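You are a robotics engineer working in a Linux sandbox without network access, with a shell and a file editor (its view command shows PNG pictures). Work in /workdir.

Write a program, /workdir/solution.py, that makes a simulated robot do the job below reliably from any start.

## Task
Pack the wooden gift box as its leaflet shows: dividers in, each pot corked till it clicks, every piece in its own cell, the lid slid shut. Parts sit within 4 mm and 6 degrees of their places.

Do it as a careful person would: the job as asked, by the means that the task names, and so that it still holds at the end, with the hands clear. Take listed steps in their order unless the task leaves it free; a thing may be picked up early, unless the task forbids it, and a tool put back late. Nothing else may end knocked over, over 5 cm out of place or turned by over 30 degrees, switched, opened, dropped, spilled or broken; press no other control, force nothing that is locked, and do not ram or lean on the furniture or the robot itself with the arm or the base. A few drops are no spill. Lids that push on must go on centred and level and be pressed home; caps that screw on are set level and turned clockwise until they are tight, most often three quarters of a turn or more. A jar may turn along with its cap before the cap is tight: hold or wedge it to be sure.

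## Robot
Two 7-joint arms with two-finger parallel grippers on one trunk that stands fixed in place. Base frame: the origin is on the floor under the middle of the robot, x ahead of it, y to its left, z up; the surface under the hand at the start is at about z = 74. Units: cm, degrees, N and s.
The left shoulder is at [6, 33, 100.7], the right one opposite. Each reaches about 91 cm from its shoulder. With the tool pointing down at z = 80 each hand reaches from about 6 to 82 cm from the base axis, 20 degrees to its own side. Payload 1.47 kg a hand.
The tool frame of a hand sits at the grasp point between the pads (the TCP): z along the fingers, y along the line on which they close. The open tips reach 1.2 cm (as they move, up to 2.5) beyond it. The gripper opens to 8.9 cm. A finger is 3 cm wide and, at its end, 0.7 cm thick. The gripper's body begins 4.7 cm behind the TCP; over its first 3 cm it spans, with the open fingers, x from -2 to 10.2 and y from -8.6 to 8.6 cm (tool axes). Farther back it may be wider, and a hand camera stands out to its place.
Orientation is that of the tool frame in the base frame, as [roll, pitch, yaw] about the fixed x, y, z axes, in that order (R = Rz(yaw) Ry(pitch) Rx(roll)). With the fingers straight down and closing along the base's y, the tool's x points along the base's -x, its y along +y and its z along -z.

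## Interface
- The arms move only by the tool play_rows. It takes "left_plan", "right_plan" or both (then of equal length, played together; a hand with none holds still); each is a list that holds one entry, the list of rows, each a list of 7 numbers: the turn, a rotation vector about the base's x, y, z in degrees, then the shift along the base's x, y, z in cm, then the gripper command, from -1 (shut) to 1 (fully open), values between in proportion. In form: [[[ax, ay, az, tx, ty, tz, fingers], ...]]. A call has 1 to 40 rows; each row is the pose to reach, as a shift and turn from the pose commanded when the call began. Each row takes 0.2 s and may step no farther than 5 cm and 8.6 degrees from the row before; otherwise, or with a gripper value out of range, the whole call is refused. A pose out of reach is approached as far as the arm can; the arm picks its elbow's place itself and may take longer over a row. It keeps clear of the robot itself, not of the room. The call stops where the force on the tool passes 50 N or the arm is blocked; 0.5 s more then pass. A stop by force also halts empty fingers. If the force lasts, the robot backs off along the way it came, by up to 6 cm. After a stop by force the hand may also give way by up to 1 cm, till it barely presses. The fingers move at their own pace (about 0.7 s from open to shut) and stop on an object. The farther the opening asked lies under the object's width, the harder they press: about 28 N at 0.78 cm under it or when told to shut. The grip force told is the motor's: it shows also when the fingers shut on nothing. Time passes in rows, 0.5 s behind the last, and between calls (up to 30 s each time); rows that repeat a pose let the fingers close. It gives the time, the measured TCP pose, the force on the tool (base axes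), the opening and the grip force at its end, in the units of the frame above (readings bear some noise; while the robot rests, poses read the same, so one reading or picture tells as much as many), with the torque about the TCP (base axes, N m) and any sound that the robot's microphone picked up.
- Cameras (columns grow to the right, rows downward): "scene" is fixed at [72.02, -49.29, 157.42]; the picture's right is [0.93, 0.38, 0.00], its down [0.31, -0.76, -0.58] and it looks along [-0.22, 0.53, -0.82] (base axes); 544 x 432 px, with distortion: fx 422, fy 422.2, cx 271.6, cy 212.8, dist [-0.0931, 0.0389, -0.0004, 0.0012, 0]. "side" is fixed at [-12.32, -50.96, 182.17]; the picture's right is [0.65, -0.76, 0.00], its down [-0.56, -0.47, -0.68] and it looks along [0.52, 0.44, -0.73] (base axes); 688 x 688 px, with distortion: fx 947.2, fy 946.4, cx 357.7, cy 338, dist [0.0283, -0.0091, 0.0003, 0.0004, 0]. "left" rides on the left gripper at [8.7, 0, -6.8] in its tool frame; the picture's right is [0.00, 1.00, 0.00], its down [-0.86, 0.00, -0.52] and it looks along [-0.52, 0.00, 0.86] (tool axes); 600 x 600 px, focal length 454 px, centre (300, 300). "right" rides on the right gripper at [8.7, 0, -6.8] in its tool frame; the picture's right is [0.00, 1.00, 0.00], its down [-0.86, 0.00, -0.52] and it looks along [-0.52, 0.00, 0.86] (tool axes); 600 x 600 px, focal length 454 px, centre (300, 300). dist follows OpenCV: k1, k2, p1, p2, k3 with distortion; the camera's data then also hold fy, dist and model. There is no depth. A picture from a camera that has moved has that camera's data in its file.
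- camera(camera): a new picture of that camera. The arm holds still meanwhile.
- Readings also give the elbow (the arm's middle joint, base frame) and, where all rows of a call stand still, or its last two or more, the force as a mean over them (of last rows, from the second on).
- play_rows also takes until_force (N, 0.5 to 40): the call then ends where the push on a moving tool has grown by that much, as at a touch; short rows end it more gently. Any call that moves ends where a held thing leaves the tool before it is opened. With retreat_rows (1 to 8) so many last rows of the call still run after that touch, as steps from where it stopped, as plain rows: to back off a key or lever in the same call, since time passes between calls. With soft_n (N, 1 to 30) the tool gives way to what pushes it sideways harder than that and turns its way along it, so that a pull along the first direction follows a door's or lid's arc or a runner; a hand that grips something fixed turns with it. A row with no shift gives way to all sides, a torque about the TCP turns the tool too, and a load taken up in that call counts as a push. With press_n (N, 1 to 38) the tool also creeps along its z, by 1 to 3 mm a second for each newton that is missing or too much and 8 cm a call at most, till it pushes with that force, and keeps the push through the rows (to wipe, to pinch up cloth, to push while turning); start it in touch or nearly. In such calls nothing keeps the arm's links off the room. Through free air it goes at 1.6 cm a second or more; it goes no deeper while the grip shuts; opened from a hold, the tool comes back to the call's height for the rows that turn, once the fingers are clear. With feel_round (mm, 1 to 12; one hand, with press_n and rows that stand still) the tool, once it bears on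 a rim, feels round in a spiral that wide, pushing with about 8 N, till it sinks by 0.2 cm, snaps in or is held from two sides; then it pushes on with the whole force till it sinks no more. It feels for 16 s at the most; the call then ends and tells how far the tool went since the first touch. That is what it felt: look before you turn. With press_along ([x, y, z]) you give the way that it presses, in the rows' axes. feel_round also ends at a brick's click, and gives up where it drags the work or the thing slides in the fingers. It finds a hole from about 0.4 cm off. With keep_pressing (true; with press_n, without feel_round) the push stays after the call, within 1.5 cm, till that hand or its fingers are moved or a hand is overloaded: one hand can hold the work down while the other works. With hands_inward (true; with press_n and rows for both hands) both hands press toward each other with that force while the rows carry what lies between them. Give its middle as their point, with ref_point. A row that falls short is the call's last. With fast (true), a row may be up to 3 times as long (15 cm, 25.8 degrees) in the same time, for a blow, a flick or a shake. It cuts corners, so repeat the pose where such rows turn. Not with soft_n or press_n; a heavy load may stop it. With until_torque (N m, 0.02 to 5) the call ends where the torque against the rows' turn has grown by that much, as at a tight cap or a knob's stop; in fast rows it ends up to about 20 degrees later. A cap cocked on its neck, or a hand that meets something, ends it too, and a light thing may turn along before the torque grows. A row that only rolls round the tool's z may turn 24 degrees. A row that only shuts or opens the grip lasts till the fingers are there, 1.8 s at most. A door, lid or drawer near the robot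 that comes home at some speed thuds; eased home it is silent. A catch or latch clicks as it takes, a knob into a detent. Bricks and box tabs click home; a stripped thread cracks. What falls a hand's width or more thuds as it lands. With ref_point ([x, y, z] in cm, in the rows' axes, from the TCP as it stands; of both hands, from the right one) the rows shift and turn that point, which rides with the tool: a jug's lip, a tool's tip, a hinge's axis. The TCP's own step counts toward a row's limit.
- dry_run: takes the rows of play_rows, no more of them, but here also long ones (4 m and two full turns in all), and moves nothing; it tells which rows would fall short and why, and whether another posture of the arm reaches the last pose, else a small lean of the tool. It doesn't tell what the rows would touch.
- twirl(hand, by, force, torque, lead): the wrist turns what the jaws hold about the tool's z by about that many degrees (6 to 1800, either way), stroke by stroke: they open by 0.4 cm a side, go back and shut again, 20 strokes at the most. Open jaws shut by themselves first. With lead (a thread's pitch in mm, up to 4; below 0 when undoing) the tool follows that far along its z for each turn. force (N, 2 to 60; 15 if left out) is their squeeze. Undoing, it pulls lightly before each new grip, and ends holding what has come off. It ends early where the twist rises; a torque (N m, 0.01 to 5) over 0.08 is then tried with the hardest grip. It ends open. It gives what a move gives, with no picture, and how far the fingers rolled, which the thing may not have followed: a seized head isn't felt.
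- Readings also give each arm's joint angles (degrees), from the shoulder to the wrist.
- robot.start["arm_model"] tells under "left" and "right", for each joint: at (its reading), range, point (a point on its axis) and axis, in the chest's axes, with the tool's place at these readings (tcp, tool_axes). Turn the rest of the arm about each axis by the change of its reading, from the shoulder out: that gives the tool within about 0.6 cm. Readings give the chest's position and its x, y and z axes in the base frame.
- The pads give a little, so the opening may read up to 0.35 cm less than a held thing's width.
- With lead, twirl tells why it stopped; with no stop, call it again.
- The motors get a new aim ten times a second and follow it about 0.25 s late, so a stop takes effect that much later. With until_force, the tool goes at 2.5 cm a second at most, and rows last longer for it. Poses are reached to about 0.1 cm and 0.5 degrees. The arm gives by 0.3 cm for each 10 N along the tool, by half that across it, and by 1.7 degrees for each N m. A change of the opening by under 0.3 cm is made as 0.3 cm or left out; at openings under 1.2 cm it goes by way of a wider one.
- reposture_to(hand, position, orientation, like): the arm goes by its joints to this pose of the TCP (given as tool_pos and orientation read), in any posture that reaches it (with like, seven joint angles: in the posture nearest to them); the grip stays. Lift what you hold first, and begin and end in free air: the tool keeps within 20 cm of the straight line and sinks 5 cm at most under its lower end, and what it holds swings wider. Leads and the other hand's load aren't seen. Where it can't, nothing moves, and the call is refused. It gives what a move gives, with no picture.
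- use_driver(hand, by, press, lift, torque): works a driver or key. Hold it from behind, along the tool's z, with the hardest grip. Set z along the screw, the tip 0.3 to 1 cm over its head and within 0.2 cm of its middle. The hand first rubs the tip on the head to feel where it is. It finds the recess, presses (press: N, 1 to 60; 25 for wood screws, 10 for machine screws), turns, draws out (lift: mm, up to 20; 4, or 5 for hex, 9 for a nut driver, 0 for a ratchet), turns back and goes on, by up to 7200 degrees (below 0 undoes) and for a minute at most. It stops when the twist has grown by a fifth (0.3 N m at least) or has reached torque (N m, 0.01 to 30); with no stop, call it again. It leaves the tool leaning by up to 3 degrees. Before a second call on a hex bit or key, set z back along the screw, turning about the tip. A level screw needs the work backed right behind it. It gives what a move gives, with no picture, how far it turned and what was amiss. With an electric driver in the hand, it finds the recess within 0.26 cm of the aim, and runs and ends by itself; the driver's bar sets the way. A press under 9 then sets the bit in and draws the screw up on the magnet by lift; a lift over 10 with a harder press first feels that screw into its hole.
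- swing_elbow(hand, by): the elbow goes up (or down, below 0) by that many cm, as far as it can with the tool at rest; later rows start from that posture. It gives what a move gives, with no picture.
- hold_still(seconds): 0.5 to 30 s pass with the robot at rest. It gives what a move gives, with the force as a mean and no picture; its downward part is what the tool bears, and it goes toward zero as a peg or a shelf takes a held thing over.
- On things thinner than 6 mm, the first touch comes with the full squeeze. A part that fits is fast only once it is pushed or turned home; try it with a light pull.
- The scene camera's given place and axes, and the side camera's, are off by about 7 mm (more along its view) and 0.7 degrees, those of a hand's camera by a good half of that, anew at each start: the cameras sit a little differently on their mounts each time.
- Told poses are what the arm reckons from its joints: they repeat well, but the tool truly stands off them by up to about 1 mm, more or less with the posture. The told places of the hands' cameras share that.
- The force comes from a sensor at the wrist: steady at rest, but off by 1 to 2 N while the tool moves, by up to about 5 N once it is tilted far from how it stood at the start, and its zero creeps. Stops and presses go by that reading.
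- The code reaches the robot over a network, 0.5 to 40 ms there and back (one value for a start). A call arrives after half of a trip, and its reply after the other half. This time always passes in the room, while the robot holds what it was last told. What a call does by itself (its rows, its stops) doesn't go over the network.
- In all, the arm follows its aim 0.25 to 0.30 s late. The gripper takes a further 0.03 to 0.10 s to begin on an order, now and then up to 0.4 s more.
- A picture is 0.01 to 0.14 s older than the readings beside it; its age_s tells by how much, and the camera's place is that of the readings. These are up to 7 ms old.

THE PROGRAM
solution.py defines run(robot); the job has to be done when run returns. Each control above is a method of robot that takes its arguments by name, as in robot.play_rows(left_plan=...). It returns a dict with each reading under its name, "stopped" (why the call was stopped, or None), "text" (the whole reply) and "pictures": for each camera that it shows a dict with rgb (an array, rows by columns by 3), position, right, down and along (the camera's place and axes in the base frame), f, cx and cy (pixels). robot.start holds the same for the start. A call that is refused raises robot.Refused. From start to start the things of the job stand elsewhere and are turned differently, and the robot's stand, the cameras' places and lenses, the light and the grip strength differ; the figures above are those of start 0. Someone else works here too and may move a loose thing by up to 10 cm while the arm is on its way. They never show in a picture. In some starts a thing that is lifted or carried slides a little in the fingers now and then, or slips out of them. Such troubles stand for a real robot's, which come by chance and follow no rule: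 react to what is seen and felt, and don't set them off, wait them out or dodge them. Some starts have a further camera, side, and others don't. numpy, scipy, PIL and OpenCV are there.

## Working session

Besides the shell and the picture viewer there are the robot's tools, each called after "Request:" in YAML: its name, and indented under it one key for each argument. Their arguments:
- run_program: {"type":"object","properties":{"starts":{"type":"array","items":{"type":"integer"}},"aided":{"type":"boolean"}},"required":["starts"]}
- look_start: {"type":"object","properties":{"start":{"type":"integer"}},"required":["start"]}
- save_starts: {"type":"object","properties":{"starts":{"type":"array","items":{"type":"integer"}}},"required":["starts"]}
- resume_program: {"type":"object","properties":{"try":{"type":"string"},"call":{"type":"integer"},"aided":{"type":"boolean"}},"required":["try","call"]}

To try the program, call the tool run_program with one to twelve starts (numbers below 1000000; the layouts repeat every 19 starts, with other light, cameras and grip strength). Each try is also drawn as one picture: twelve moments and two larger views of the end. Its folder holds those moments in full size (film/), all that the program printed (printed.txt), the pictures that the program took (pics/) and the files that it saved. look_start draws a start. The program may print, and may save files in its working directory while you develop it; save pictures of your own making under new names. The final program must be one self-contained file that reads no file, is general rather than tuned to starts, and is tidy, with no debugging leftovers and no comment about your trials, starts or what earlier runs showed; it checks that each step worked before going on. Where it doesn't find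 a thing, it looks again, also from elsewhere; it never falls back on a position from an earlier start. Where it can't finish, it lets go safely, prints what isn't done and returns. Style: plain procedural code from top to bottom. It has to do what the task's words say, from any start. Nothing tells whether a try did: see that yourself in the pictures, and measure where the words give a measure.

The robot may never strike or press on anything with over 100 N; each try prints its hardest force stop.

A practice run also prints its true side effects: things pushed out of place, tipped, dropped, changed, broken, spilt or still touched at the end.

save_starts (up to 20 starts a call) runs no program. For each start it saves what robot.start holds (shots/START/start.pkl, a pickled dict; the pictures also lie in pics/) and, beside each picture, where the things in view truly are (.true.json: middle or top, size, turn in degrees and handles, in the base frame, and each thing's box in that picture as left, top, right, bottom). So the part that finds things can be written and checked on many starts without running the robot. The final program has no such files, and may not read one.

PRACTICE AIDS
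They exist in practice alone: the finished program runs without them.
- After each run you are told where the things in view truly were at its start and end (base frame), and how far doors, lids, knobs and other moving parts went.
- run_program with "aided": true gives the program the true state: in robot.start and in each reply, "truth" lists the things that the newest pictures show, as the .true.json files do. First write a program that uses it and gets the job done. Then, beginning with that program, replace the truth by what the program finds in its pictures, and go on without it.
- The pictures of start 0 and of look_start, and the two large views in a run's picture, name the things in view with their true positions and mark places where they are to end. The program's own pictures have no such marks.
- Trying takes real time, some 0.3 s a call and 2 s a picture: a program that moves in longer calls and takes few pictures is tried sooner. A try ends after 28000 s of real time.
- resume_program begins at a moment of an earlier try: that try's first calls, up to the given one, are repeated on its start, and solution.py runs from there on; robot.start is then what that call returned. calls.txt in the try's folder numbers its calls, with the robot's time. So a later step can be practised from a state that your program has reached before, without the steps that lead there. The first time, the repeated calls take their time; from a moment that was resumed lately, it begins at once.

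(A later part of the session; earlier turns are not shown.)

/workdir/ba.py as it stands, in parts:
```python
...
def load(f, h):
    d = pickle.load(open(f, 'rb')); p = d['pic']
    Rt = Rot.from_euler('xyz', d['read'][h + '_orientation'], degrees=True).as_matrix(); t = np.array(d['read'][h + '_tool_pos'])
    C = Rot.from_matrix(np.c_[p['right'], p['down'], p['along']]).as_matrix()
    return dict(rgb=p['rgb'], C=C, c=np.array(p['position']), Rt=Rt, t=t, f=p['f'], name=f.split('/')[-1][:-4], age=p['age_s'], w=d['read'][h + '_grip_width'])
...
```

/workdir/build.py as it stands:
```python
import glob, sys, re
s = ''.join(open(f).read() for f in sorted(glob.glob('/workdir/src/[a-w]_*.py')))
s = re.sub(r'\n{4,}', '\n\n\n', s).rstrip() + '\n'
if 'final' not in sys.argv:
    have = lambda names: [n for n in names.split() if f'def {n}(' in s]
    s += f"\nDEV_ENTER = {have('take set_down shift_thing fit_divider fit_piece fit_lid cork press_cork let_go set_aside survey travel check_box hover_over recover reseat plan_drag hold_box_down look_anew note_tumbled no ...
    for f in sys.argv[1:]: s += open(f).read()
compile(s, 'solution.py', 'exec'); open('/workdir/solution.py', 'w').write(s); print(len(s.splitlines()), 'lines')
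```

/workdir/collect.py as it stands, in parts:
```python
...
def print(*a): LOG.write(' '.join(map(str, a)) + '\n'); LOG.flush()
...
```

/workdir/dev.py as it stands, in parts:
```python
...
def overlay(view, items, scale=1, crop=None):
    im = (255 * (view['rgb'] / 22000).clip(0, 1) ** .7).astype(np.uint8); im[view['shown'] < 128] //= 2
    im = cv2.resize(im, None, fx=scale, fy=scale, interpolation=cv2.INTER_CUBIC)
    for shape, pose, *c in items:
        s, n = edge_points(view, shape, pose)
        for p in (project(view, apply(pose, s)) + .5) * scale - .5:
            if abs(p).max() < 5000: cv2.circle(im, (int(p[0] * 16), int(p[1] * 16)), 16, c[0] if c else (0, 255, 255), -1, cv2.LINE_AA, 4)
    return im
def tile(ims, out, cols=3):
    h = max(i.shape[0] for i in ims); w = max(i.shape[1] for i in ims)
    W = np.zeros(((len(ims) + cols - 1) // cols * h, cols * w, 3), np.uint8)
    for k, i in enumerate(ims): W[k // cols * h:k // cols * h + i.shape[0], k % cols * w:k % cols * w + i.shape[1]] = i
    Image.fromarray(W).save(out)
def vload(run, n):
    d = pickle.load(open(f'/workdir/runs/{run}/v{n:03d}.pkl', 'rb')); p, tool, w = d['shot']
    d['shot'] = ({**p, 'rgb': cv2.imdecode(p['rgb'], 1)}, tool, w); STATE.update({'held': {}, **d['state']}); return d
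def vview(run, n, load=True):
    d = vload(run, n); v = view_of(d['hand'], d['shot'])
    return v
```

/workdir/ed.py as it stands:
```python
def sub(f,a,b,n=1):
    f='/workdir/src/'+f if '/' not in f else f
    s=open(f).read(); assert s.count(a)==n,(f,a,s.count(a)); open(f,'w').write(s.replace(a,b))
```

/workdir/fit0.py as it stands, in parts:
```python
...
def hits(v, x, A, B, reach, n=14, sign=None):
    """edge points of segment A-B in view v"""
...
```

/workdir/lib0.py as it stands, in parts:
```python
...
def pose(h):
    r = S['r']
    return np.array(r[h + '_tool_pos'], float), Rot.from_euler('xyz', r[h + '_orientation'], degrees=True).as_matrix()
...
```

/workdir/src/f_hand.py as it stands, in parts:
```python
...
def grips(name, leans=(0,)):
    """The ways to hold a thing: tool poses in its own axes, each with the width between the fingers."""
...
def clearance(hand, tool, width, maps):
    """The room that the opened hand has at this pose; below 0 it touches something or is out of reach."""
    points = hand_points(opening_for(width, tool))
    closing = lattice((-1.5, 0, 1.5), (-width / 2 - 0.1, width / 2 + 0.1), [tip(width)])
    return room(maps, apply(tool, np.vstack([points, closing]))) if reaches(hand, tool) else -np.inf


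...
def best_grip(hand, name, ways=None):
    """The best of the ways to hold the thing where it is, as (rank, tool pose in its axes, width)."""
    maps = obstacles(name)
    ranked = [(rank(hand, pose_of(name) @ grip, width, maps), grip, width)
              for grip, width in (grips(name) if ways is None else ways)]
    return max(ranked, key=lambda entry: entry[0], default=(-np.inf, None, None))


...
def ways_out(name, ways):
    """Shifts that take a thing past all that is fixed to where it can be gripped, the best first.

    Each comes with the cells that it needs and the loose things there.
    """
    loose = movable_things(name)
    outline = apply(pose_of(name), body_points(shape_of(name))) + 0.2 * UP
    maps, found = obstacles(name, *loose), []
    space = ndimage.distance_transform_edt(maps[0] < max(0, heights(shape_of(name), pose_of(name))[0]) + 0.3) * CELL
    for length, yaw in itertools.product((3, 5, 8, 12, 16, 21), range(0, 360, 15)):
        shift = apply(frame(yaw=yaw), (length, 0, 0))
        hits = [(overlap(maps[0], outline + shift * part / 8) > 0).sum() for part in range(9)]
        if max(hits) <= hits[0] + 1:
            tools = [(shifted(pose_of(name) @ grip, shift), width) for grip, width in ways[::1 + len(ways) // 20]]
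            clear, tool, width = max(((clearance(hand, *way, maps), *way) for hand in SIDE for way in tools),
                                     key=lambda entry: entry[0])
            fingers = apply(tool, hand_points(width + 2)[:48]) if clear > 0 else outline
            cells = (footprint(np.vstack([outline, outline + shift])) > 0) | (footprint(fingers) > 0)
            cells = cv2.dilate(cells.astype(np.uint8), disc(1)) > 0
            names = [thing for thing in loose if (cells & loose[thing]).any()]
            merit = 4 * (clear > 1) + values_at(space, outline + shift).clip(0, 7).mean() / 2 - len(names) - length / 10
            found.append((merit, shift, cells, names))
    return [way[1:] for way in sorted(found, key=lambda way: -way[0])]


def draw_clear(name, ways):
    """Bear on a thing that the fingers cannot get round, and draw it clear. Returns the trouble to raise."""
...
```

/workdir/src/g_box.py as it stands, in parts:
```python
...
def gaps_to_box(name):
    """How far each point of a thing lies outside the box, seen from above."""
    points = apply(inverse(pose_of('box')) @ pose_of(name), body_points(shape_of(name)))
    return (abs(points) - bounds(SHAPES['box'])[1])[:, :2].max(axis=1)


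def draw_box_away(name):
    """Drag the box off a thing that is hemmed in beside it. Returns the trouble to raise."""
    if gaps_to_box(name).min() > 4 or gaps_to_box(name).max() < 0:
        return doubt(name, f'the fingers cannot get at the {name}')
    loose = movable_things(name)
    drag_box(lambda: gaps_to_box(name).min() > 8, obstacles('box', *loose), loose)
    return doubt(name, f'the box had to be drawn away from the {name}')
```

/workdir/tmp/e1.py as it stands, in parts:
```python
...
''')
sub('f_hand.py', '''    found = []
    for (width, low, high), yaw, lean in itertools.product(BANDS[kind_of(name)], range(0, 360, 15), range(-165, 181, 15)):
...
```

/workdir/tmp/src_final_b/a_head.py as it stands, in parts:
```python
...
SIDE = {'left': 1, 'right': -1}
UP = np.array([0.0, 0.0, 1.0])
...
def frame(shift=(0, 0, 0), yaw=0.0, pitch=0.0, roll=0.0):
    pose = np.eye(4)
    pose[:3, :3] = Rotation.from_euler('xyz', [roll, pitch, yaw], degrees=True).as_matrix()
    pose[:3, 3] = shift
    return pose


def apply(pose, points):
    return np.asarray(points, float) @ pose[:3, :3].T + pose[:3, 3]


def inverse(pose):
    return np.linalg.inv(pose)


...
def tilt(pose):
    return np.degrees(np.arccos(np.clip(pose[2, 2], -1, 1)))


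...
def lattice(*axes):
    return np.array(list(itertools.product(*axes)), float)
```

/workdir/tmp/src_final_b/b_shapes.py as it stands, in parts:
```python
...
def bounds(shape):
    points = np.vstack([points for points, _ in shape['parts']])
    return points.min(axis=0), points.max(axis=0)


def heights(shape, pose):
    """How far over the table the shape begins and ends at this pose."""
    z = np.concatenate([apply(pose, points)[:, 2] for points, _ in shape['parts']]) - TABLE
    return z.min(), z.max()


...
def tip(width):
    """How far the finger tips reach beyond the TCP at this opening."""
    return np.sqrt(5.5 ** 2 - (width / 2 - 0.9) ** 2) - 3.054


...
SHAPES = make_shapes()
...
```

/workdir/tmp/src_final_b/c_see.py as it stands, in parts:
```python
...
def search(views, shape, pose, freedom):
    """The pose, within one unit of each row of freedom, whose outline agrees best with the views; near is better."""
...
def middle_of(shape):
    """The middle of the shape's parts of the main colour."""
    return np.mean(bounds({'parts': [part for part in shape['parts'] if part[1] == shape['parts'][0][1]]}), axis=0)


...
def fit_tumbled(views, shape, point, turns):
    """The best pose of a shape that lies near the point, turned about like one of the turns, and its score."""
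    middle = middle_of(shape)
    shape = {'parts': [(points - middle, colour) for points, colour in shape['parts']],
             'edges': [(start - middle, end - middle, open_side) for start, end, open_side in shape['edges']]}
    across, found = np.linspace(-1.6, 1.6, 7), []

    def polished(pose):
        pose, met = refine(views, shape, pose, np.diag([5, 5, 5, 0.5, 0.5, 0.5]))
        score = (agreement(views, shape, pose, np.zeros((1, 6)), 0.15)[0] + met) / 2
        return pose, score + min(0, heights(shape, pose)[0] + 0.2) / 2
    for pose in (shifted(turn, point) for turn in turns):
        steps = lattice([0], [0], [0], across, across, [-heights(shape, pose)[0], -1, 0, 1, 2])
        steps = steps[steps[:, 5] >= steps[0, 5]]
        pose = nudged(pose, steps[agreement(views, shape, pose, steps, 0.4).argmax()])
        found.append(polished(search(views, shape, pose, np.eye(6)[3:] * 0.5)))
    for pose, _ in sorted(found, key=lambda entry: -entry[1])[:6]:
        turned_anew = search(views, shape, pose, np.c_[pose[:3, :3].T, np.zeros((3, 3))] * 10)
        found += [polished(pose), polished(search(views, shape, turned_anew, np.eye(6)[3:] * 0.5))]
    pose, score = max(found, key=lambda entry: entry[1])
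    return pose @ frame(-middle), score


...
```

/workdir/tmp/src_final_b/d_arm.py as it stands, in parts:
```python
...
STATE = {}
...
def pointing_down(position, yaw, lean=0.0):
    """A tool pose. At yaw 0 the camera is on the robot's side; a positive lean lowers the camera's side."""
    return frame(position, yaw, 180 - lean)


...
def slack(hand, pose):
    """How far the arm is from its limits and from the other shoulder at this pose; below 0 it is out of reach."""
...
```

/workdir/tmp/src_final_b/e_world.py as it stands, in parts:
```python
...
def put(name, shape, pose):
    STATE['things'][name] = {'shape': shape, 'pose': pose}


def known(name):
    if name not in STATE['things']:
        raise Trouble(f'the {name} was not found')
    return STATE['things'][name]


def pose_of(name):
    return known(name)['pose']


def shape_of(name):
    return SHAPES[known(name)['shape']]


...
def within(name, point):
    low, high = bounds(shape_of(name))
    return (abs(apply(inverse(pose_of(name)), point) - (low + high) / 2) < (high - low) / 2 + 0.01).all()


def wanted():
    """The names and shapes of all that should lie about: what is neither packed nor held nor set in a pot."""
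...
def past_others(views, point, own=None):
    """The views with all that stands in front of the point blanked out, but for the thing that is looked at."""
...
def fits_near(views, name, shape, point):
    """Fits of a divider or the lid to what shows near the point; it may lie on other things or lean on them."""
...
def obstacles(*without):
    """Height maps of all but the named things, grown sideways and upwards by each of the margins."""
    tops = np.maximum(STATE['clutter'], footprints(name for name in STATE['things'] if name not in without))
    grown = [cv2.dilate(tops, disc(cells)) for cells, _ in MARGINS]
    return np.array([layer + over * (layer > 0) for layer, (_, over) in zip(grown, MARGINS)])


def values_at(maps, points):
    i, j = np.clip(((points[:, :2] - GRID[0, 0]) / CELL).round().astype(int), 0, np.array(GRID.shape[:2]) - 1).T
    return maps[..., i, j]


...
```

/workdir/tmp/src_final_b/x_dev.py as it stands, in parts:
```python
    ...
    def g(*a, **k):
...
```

```bash
cd /workdir && ls runs/041_start41[023]/s*.pkl; cat > tmp/t41.py <<'E'
exec(open('/workdir/dev.py').read())
def st(p): STATE.update(pickle.load(open('/workdir/runs/'+p,'rb')))
st('041_start413/s100.pkl'); n='first short divider'; B=inverse(pose_of('box'))
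print(known(n)['shape'], (B@pose_of(n))[:3], heights(shape_of(n),pose_of(n)))
print([round(best_grip(h,n)[0],2) for h in SIDE])
w=ways_out(n,grips(n)); print(len(w), [(B[:3,:3]@s).round(1) for s,_,_ in w[:8]])
maps=obstacles(n)
ends=np.linspace(-1,1,5)*3.6
print(sorted([round(clearance(hand, pointing_down(spot,yaw,lean)@frame((-lean/18,0,-tip(0))),0,maps),3) for spot in apply(pose_of(n), middle_of(shape_of(n))+lattice(ends,[0],[0])) for hand in SIDE for yaw in range(0,360,15) for lean in (0,-20)])[-8:])
st('041_start412/s037.pkl'); n='long divider'; B=inverse(pose_of('box'))
print(known(n)['shape'], (pose_of(n))[:3], heights(shape_of(n),pose_of(n)))
maps=obstacles(n)
for h in SIDE: print(h,[(round(g[0,3],1), round(clearance(h,pose_of(n)@g,w,maps),2), round(slack(h,pose_of(n)@g),1)) for g,w in grips(n)])
E
python3 tmp/t41.py
```

```text
runs/041_start410/s016.pkl
runs/041_start410/s050.pkl
runs/041_start410/s070.pkl
runs/041_start410/s090.pkl
runs/041_start410/s110.pkl
runs/041_start412/s016.pkl
runs/041_start412/s037.pkl
runs/041_start412/s157.pkl
runs/041_start412/s177.pkl
runs/041_start412/s197.pkl
runs/041_start412/s225.pkl
runs/041_start413/s016.pkl
runs/041_start413/s037.pkl
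runs/041_start413/s053.pkl
runs/041_start413/s069.pkl
runs/041_start413/s082.pkl
runs/041_start413/s100.pkl
runs/041_start413/s112.pkl
runs/041_start413/s124.pkl
runs/041_start413/s136.pkl
short flat [[ 0.    0.97 -0.24 -6.02]
 [-1.    0.    0.   -0.02]
 [ 0.    0.24  0.97  3.99]] (np.float64(3.5749266736756056), np.float64(4.68932231303404))
[np.float64(-0.07), -inf]
102 [array([-15.5,   4.1,   0. ]), array([-13.9,   7.9,   0. ]), array([-11.4,  11.3,   0. ]), array([-14.9,  14.8,   0. ]), array([-18.2,  10.4,   0. ]), array([-12. ,  -0.1,   0. ]), array([-11.6,   3.1,   0. ]), array([  0.1, -16. ,   0. ])]
[np.float64(-0.047), np.float64(-0.047), np.float64(-0.046), np.float64(-0.046), np.float64(-0.045), np.float64(-0.045), np.float64(-0.044), np.float64(0.954)]
long flat [[-0.18 -0.96 -0.19 57.32]
 [ 0.84 -0.05 -0.55 -1.51]
 [ 0.52 -0.26  0.82 78.96]] (np.float64(0.5216451359242029), np.float64(9.645655484748957))
left [(np.float64(5.4), np.float64(-0.06), np.float64(6.1)), (np.float64(5.4), np.float64(-0.05), np.float64(6.1)), (np.float64(7.0), np.float64(-0.03), np.float64(7.2)), (np.float64(7.0), np.float64(-0.02), np.float64(7.2)), (np.float64(-5.4), -inf, np.float64(-1.7)), (np.float64(-5.4), -inf, np.float64(-1.7)), (np.float64(-7.0), -inf, np.float64(-2.9)), (np.float64(-7.0), -inf, np.float64(-2.9))]
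right [(np.float64(5.4), np.float64(-0.06), np.float64(19.6)), (np.float64(5.4), np.float64(-0.05), np.float64(19.6)), (np.float64(7.0), np.float64(-0.03), np.float64(19.2)), (np.float64(7.0), np.float64(-0.02), np.float64(19.2)), (np.float64(-5.4), np.float64(-0.18), np.float64(20.8)), (np.float64(-5.4), np.float64(-0.08), np.float64(20.8)), (np.float64(-7.0), np.float64(-0.22), np.float64(20.8)), (np.float64(-7.0), np.float64(-0.13), np.float64(20.8))]
```

```bash
cd /workdir && sed -n '/^def likeness(/,/^def edge_points/p' src/c_see.py | head -30; sed -n '/^def agreement(/,/^def fit(/p' src/c_see.py; for r in 030_start344 030_start347 015_start10 016_start5 041_start413; do echo == $r; grep -e "pic " -e TUMBLED -e INJECT -e seek_flat runs/$r/log.txt | grep -A22 -m1 INJECT | sed 's/  */ /g' | awk '/pic/{printf "%s ", $3; next} {print}' | cut -c1-190; echo; done
```

```text
def likeness(colour, tint, at_outline=False):
    """How much samples of a view's tint have this colour, from 0 to 1."""
    red, blue, light = tint[..., 0], tint[..., 1], tint[..., 2]
    if colour == 'table':
        return ramp(0.13 - abs(red), 0.06) * ramp(0.17 - abs(blue + 0.1), 0.06) * ramp(light + 0.8 - 2 * blue, 0.2)
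    if colour == 'matches':
        return ramp(red - 0.15, 0.1)
    if colour == 'plug':
        return likeness('cork', tint, at_outline) * ramp(light + 0.55, 0.7)
    hue, half, *least = COLOURS[colour]
    saturation, off = np.hypot(red, blue), abs(wrap(np.degrees(np.arctan2(blue, red)) - hue))
    like = ramp(half + at_outline * 25 * (0.8 - saturation).clip(0, 0.3) - off, 10)
    like *= ramp(saturation - least[at_outline], 0.14)
    if colour == 'cream':
        return like * ramp(0.62 - saturation, 0.1) * ramp(light + 0.1, 0.3)
    return like * ramp(0.66 - saturation, 0.08) if colour == 'ply' else like


def log_colour(rgb):
    return np.log(cv2.GaussianBlur(rgb.astype(np.float32), (0, 0), 0.9) + 6)


def table_colour(pictures):
    """The lit table is the bluer half of all that is neither dark nor strongly coloured."""
    pixels = np.vstack([log_colour(picture['rgb'])[:380:4, ::4].reshape(-1, 3) for picture in pictures])
    blueness = pixels[:, 2] - pixels[:, 0]
    pixels = pixels[(pixels[:, 1] > np.percentile(pixels[:, 1], 60) - 0.3) & (blueness > 0.05)]
    blueness = pixels[:, 2] - pixels[:, 0]
    return np.median(pixels[blueness >= np.median(blueness)], axis=0)

def agreement(views, shape, pose, steps, gap):
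    """For each step from the pose: how far the parts' colours end on their outlines, from 0 to 1."""
    turns = Rotation.from_rotvec(steps[:, :3], degrees=True).as_matrix() @ pose[:3, :3]
    total, seen, count = np.zeros(len(steps)), np.zeros(len(steps)), 1e-9
    for view in views:
        for spots, normals, colour in silhouette(view, shape, pose):
            depth = (apply(pose, spots) - view['camera'][:3, 3]) @ view['camera'][:3, 2]
            reach = np.maximum(2.0, gap * view['focal'] / np.maximum(depth, 5))[:, None]
            uv = project(view, spots @ turns.transpose(0, 2, 1) + (pose[:3, 3] + steps[:, 3:])[:, None])
            sides = np.array([uv - reach * normals, uv + reach * normals])
            (inner, outer), shown = likeness(colour, tint_at(view, sides), True), is_shown(view, sides).all(axis=0)
            total += ((inner - outer) * shown).sum(axis=1)
            seen += shown.sum(axis=1)
            count += len(spots) / len(views)
    return total / np.maximum(seen + 0.03 * count, 0.3 * count)


def search(views, shape, pose, freedom):
    """The pose, within one unit of each row of freedom, whose outline agrees best with the views; near is better."""
    for span, gap in ((1, 0.3), (0.3, 0.1)):
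        amounts = lattice(*[np.linspace(-span, span, 9)] * len(freedom))
        steps = amounts @ freedom
        score = agreement(views, shape, pose, steps, gap) - 0.06 * np.linalg.norm(amounts, axis=1)
        best = score > score.max() - 0.01
        middle = np.linalg.norm(steps - steps[best].mean(axis=0), axis=1)
        pose = nudged(pose, steps[np.where(best, middle, np.inf).argmin()])
    return pose


def edge_hits(view, shape, pose, reach):
    """Edge points of the shape, their normals, and where along these the picture changes most; also how many show."""
    spots, normals = edge_points(view, shape, pose)
    uv, offsets = project(view, apply(pose, spots)), np.arange(-reach - 1, reach + 1.01, 0.25)
    line = uv[:, None] + offsets[:, None] * normals[:, None]
    profile = sum(sample(view['rgb'], line + k * normals[:, None, ::-1] * [1, -1]) for k in (-2, -1, 0, 1, 2)) / 5
    change = np.linalg.norm(profile[:, 8:] - profile[:, :-8], axis=2) / RGB_STEPS
    offsets, peak = offsets[4:-4], change.argmax(axis=1)
    weight = (change - 0.8 * change.max(axis=1, keepdims=True)).clip(0) * (abs(offsets - offsets[peak, None]) < 2)
    hits = uv + ((weight @ offsets) / (weight.sum(axis=1) + 1e-9))[:, None] * normals
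    shown = is_shown(view, line).all(axis=1)
    clear = shown & (peak > 0) & (peak < len(offsets) - 1) & (change.max(axis=1) > 7)
    return spots[clear], normals[clear], hits[clear], shown.sum()


def misses(view, pose, found):
    spots, normals, hits, _ = found
    return ((project(view, apply(pose, spots)) - hits) * normals).sum(axis=1)


def refine(views, shape, pose, freedom):
    """Draw the shape's edges onto those in the views. Returns the pose and the share of edge points met."""
    amounts = np.zeros(len(freedom))
    for reach in (4, 2.5, 2):
        found = [edge_hits(view, shape, nudged(pose, amounts @ freedom), reach) for view in views]

        def errors(guess):
            moved = nudged(pose, guess @ freedom)
            return np.concatenate([misses(view, moved, f) for view, f in zip(views, found)] + [guess * 0.5])
        result = least_squares(errors, amounts, loss='cauchy', f_scale=0.6, xtol=1e-4, ftol=1e-4)
        amounts = result.x
    met = (abs(result.fun[:-len(freedom)]) < 1).sum() / (sum(f[3] for f in found) + 5)
    return nudged(pose, amounts @ freedom), met


def on_table(span, turn=0.0):
    """The freedom to slide on the table by span and to turn there by turn."""
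    rows = [[0, 0, 0, span, 0, 0], [0, 0, 0, 0, span, 0]] + [[0, 0, turn, 0, 0, 0]] * bool(turn)
    return np.array(rows, float)


def fit(views, shape, pose, freedom):
== 030_start344
 251.3 INJECT second short divider row 11 [58.77 20.16 83.68 y-53.7 t0.2]
30 31 32 33 34 35 36 37  288.7 seek_flat . second short divider 0.52
38 39 40 41  313.0 TUMBLED at [60.4 18.4 77.9] score 0.75 tilt 164 c [61.56 18.62 78.09] true short divider 88 err [ 0.56 0.12 -0.11]
 313.0 TUMBLED at [66.8 19.2 75.4] score 0.45 tilt 16 c [65.98 19. 76.93] true short divider 88 err [ 4.98 0.5 -1.27]
42 43 44 45 46 47 48 

== 030_start347
 199.7 INJECT long divider row 12 [57.47 -0.68 83.68 y-33.8 t0.0]
26 27 28 29 30 31 32 33  236.9 seek_flat . long divider 0.52
34 35 36 37  258.7 TUMBLED at [57.6 -0.8 81.65] score 0.86 tilt 180 c [57.39 -0.61 81.66] true long divider 90 err [-0.01 0.09 0.06]
 258.7 TUMBLED at [66.4 -2. 74.15] score 0.21 tilt 103 c [64.27 -3.78 80.64] true gift box 0 err [6.27 0.32 2.94]
38 39 40 41 42 43 44 

== 015_start10
 258.3 INJECT first short divider row 15 [52.91 -4.94 83.68 y83.6 t0.0]
30 31 32 33 34 35 36 37  296.3 seek_flat . first short divider
38 39 40 41  314.1 TUMBLED at [62.4 -4.4 76.65] score 0.7 tilt 89 c [62.69 -5.68 76.29] true long divider 1 err [ 2.59 0.32 -0.01]
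42 43 44 45 46 47 48 49 

== 016_start5
 203.0 INJECT long divider row 8 [61.50 5.89 83.68 y-19.4 t0.3]
26 27 28 29 30 31 32 33  240.1 seek_flat . long divider
34 35 36 37 38 39 40 41  276.0 TUMBLED at [66.55 14.08 76.15] score 0.15 tilt 120 c [67.68 14.64 76.91] true short divider 0 err [1.18 4.14 0.81]
42 43 44 45 

== 041_start413
 138.1 INJECT long divider row 12 [57.75 12.59 83.68 y-56.5 t0.1]
22 23 24 25 26 27 28 29  175.1 seek_flat . long divider 0.52
30 31 32 33  201.2 TUMBLED at [55.6 12.4 79.15] score 0.55 tilt 39 c [56.49 12.18 81.03] true long divider 69 err [-2.51 1.38 1.73]
34 35 36 37  231.5 TUMBLED at [61.51 29.08 76.15] score 0.13 tilt 119 c [63.07 29.87 76.39] true short divider 0 err [1.57 4.37 0.29]
38 39 40 
```

```bash
cd /workdir && python3 - <<'E'
exec(open('/workdir/ed.py').read())
sub('c_see.py', '''        found += [polished(pose), polished(search(views, shape, turned_anew, np.eye(6)[3:] * 0.5))]
''', '''        slid = search(views, shape, pose, np.r_[0, 0, 0, pose[:3, 0]][None] * bounds(shape)[1][0] * 0.7)
        found += [polished(pose), polished(slid), polished(search(views, shape, turned_anew, np.eye(6)[3:] * 0.5))]
''')
E
cat > tmp/t42.py <<'E'
exec(open('/workdir/dev.py').read())
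C=[('041_start410',38,'second short divider'),('041_start412',47,'long divider'),('041_start413',30,'long divider'),('030_start344',38,'second short divider'),('015_start10',38,'first short divider'),('016_start5',34,'long divider')]
C[0]=('041_start410',39,'second short divider')
ims=[]
for run,n0,name in C:
    views=[vview(run,n) for n in range(n0,n0+4)]; T=vload(run,n0+3)['truth']; STATE.setdefault('refused',[])
    B=pose_of('box'); pt=B[:3,3]+3*UP; near=past_others(views,pt); shape=wanted()[name]+' flat'; t0=time.time()
    fs=fits_near(near,name,shape,pt)
    print(run,'true',[(apply(inverse(B),t['centre']).round(1).tolist(),t['tilt']) for t in T if t['name']==' '.join(name.split()[-2:]) and np.linalg.norm(t['centre']-pt)<10], round(time.time()-t0))
    for p,s in fs: print('   ',round(s,2),apply(inverse(B),p[:3,3]),round(tilt(p)))
    best=max(fs,key=lambda f:f[1],default=None)
    ims.append(cv2.resize(overlay(views[1],[(SHAPES[shape],best[0])] if best else []),(400,400)))
tile(ims,'tmp/m.png',3)
E
grep -e "pic " -e seek_flat runs/041_start412/log.txt | awk '/pic/{printf "%s ", $3; next} {printf "SEEK "}' | cut -c80-260; echo; python3 tmp/t42.py
```

```text
0 31 32 33 SEEK 34 35 36 37 38 39 40 41 42 43 44 45 SEEK 46 47 48 49 50 51 52 53 54 55 56 57 58 59 60 61 62 63 64 65 66 67 68 69 SEEK 70 71 72 73 74 75 76 77 78 79 80 81 82 83 84 85

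041_start410 true [([-2.6, -0.1, 2.3], 0), ([-5.8, -0.1, 4.0], 0)] 12
    0.34 [-7.31  0.75  2.25] 86
041_start412 true [([-4.2, -1.5, 5.1], 101)] 12
    0.3 [-6.81 -2.14  5.33] 163
041_start413 true [([-3.5, -2.2, 5.3], 69)] 13
    0.55 [-5.44 -4.39  6.91] 39
030_start344 true [([-2.8, 0.0, 2.3], 0), ([4.6, -0.0, 4.2], 88)] 21
    0.75 [ 4.59 -0.62  4.23] 164
    0.7 [ 4.51 -1.06  3.81] 16
015_start10 true [([-7.1, 0.1, 6.0], 45)] 2
016_start5 true [] 2
```

View /workdir/tmp/m.png

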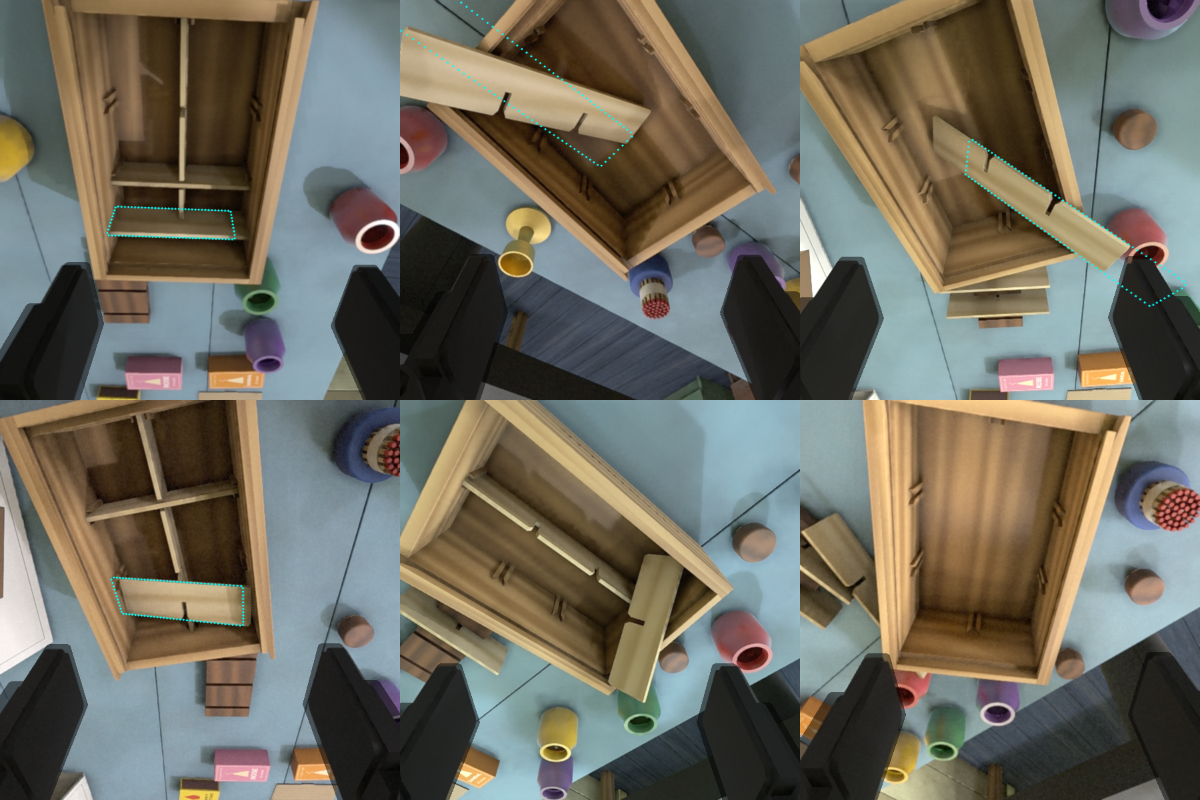

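```bash
cd /workdir && cp tmp/src_final_b/c_see.py src/c_see.py && python3 - <<'E'
exec(open('/workdir/ed.py').read())
sub('f_hand.py', '''        if max(hits) <= hits[0] + 1:
''', '''        if max(hits) <= hits[0] + 1 and within('box', middle + shift) == within('box', middle):
''')
sub('f_hand.py', '''    maps, found = obstacles(name, *loose), []
''', '''    middle, maps, found = outline.mean(axis=0), obstacles(name, *loose), []
''')
E
ls runs/030_start344/s*.pkl; cat > tmp/t43.py <<'E'
exec(open('/workdir/dev.py').read())
def st(p): STATE.update(pickle.load(open('/workdir/runs/'+p,'rb')))
for p,pts in (('041_start410/s016.pkl',[(84.4,11.2),(90.4,9.6),(90,12.8)]),('041_start412/s016.pkl',[(88,44.4),(93.6,41.2),(87.2,42)]),('041_start412/s037.pkl',[(88,44.4),(93.6,41.2),(87.2,42)])):
    st(p); print(values_at(STATE['clutter'],np.array(pts)))
class Stop(Exception): pass
def park(h): pass
def set_fingers(*a): pass
def travel(h,t):
    f=sys._getframe(1).f_locals; B=inverse(pose_of('box')); print('touch',h,(B@f['tool'])[:3,3],round(tilt(t)),'shift',B[:3,:3]@f['shift']); raise Stop
for p,n in (('041_start413/s100.pkl','first short divider'),('041_start413/s112.pkl','first short divider'),('041_start413/s124.pkl','first short divider'),(sorted(glob.glob('runs/030_start344/s*.pkl'))[1][5:],'second short divider')):
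    st(p); B=inverse(pose_of('box')); print(p,(B@pose_of(n))[:3,3],round(tilt(pose_of(n))),[round(best_grip(h,n)[0],2) for h in SIDE])
    w=ways_out(n,grips(n)); print(len(w), [(B[:3,:3]@s).round(1)[:2].tolist() for s,_,_ in w[:8]])
    try: print(draw_clear(n,grips(n)))
    except Stop: pass
    st(p); put(n,'short flat',pose_of('box')@frame((-1,0,4.0),90)); print('mid', [round(best_grip(h,n)[0],2) for h in SIDE])
E
python3 tmp/t43.py; ./lg.sh 030_start344 INJECT 300 | grep -e TROUBLE -e take -e feel -e draw -e note_div | head -20
```

```text
runs/030_start344/s016.pkl
runs/030_start344/s041.pkl
runs/030_start344/s069.pkl
runs/030_start344/s093.pkl
runs/030_start344/s117.pkl
runs/030_start344/s141.pkl
[5.   8.96 8.4 ]
[ 5.   10.08  5.  ]
[ 5.   10.64  5.  ]
041_start413/s100.pkl [-6.02 -0.02  3.99] 14 [np.float64(-0.07), -inf]
40 [[1.3, 4.8], [-0.0, 5.0], [2.5, 4.3], [-1.3, 4.8], [5.6, 5.7], [5.0, 0.0], [6.9, 4.0], [8.0, 0.0]]
touch left [-5.82 -1.82  6.74] 160 shift [5.   0.02 0.  ]
mid [np.float64(2.02), np.float64(2.0)]
041_start413/s112.pkl [-6.03 -0.05  4.  ] 14 [np.float64(-0.07), -inf]
43 [[1.3, 4.8], [-0.0, 5.0], [2.5, 4.3], [5.6, 5.7], [-1.3, 4.8], [5.0, 0.0], [-2.5, 4.3], [8.0, 0.0]]
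the fingers cannot get at the first short divider
mid [np.float64(2.02), np.float64(2.0)]
041_start413/s124.pkl [-6.03 -0.04  3.96] 14 [np.float64(-0.07), -inf]
42 [[1.3, 4.8], [-0.0, 5.0], [2.5, 4.3], [5.6, 5.7], [-1.3, 4.8], [5.0, 0.0], [8.0, 0.0], [10.4, 6.0]]
the fingers cannot get at the first short divider
mid [np.float64(2.03), np.float64(2.0)]
030_start344/s041.pkl [ 4.57 -0.54  3.95] 16 [np.float64(-0.06), -inf]
2 [[-2.9, 0.6], [-3.0, -0.2]]
touch left [ 4.39 -2.3   5.99] 180 shift [-2.94  0.59  0.  ]
mid [np.float64(-0.06), -inf]
 257.3 TROUBLE the second short divider slipped out of the fingers
 313.0 note_divider . second short divider [61.60 18.63 78.23 y-173.9 t15.8]
 313.0 draw_clear second short divider .
 355.4 feel left [63.29 18.77 79.49 y-255.0 t0.0] 4 0.30 -> 0.09
 357.4 TROUBLE the second short divider had to be drawn clear
 576.1 note_divider . second short divider [81.23 -3.57 75.78 y79.6 t45.1]
 576.1 draw_clear second short divider .
 576.1 TROUBLE the fingers cannot get at the second short divider
 797.9 note_divider . second short divider [80.76 -3.30 76.24 y83.2 t47.3]
 797.9 draw_clear second short divider .
 797.9 TROUBLE the fingers cannot get at the second short divider
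 981.3 note_divider . second short divider [81.39 -2.70 75.63 y87.8 t45.1]
 981.3 draw_clear second short divider .
 981.3 TROUBLE the fingers cannot get at the second short divider
1170.7 note_divider . second short divider [81.07 -3.23 76.00 y72.5 t45.6]
1170.7 draw_clear second short divider .
1170.7 TROUBLE the fingers cannot get at the second short divider
```

```bash
cd /workdir && python3 - <<'E'
exec(open('/workdir/ed.py').read())
sub('f_hand.py', '''        if max(hits) <= hits[0] + 1 and within('box', middle + shift) == within('box', middle):
''', '''        if max(hits) <= hits[0] + 1:
''')
sub('f_hand.py', '''    middle, maps, found = outline.mean(axis=0), obstacles(name, *loose), []
''', '''    maps, found = obstacles(name, *loose), []
''')
sub('g_box.py', 'gaps_to_box(name).max() < 0', 'gaps_to_box(name).mean() < 0')
E
python3 build.py final; cp solution.py tmp/final_c.py; diff tmp/final_b.py solution.py; awk 'length>120' solution.py | wc -l; grep -n -e "open(" -e pickle -e truth -e _log solution.py; python3 -m pyflakes solution.py 2>&1 | head -3
```

```text
2053 lines
1503a1504,1508
> def movable_things(*without):
>     """Those of the loose things that a free hand gets at."""
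>     return {name: cells for name, cells in loose_things(*without).items() if open_grips(name)}
> 
> 
1509c1514
<     loose = {thing: cells for thing, cells in loose_things(name).items() if open_grips(thing)}
---
>     loose = movable_things(name)
1555c1560
<     return doubt(name, f'the fingers cannot get at the {name}')
---
>     return draw_box_away(name)
1685c1690
< def drag_ways(source, target, maps):
---
> def drag_ways(source, target, maps, loose):
1687,1688c1692
<     corners, loose = SHAPES['box']['parts'][0][0], loose_things()
<     fixed = obstacles('box', *loose)[0] > 0
---
>     corners, fixed = SHAPES['box']['parts'][0][0], obstacles('box', *loose)[0] > 0
1700c1704
< def plan_drag(maps):
---
> def plan_drag(suits, maps, loose):
1711c1715
<         suits = overlap(maps[:1], apply(target, outline)).max() < 0 and box_suits(maps, 1.5)
---
>         good = overlap(maps[:1], apply(target, outline)).max() < 0 and suits()
1713c1717
<         for hand, grip, swept, names in drag_ways(source, target, maps) if suits else ():
---
>         for hand, grip, swept, names in drag_ways(source, target, maps, loose) if good else ():
1728,1733c1732,1734
< def settle_box():
<     """Drag the box by its wall, but only if its cells are out of reach or the lid has no room to slide in."""
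<     maps = fixed_obstacles()
<     if box_suits(maps, 0.0):
<         return
<     target, hand, grip, swept, names = plan_drag(maps)
---
> def drag_box(suits, maps, loose):
>     """Clear the way, and drag the box by its wall to a place where it suits."""
>     target, hand, grip, swept, names = plan_drag(suits, maps, loose)
1743a1745,1766
> 
> 
> def settle_box():
>     """Move the box, but only if its cells are out of reach or the lid has no room to slide in."""
>     maps = fixed_obstacles()
>     if not box_suits(maps, 0.0):
>         drag_box(lambda: box_suits(maps, 1.5), maps, loose_things())
> 
> 
> def gaps_to_box(name):
>     """How far each point of a thing lies outside the box, seen from above."""
>     points = apply(inverse(pose_of('box')) @ pose_of(name), body_points(shape_of(name)))
>     return (abs(points) - bounds(SHAPES['box'])[1])[:, :2].max(axis=1)
> 
> 
> def draw_box_away(name):
>     """Drag the box off a thing that is hemmed in beside it. Returns the trouble to raise."""
>     if gaps_to_box(name).min() > 4 or gaps_to_box(name).mean() < 0:
>         return doubt(name, f'the fingers cannot get at the {name}')
>     loose = movable_things(name)
>     drag_box(lambda: gaps_to_box(name).min() > 8, obstacles('box', *loose), loose)
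>     return doubt(name, f'the box had to be drawn away from the {name}')
0
python3.13: No module named pyflakes
```

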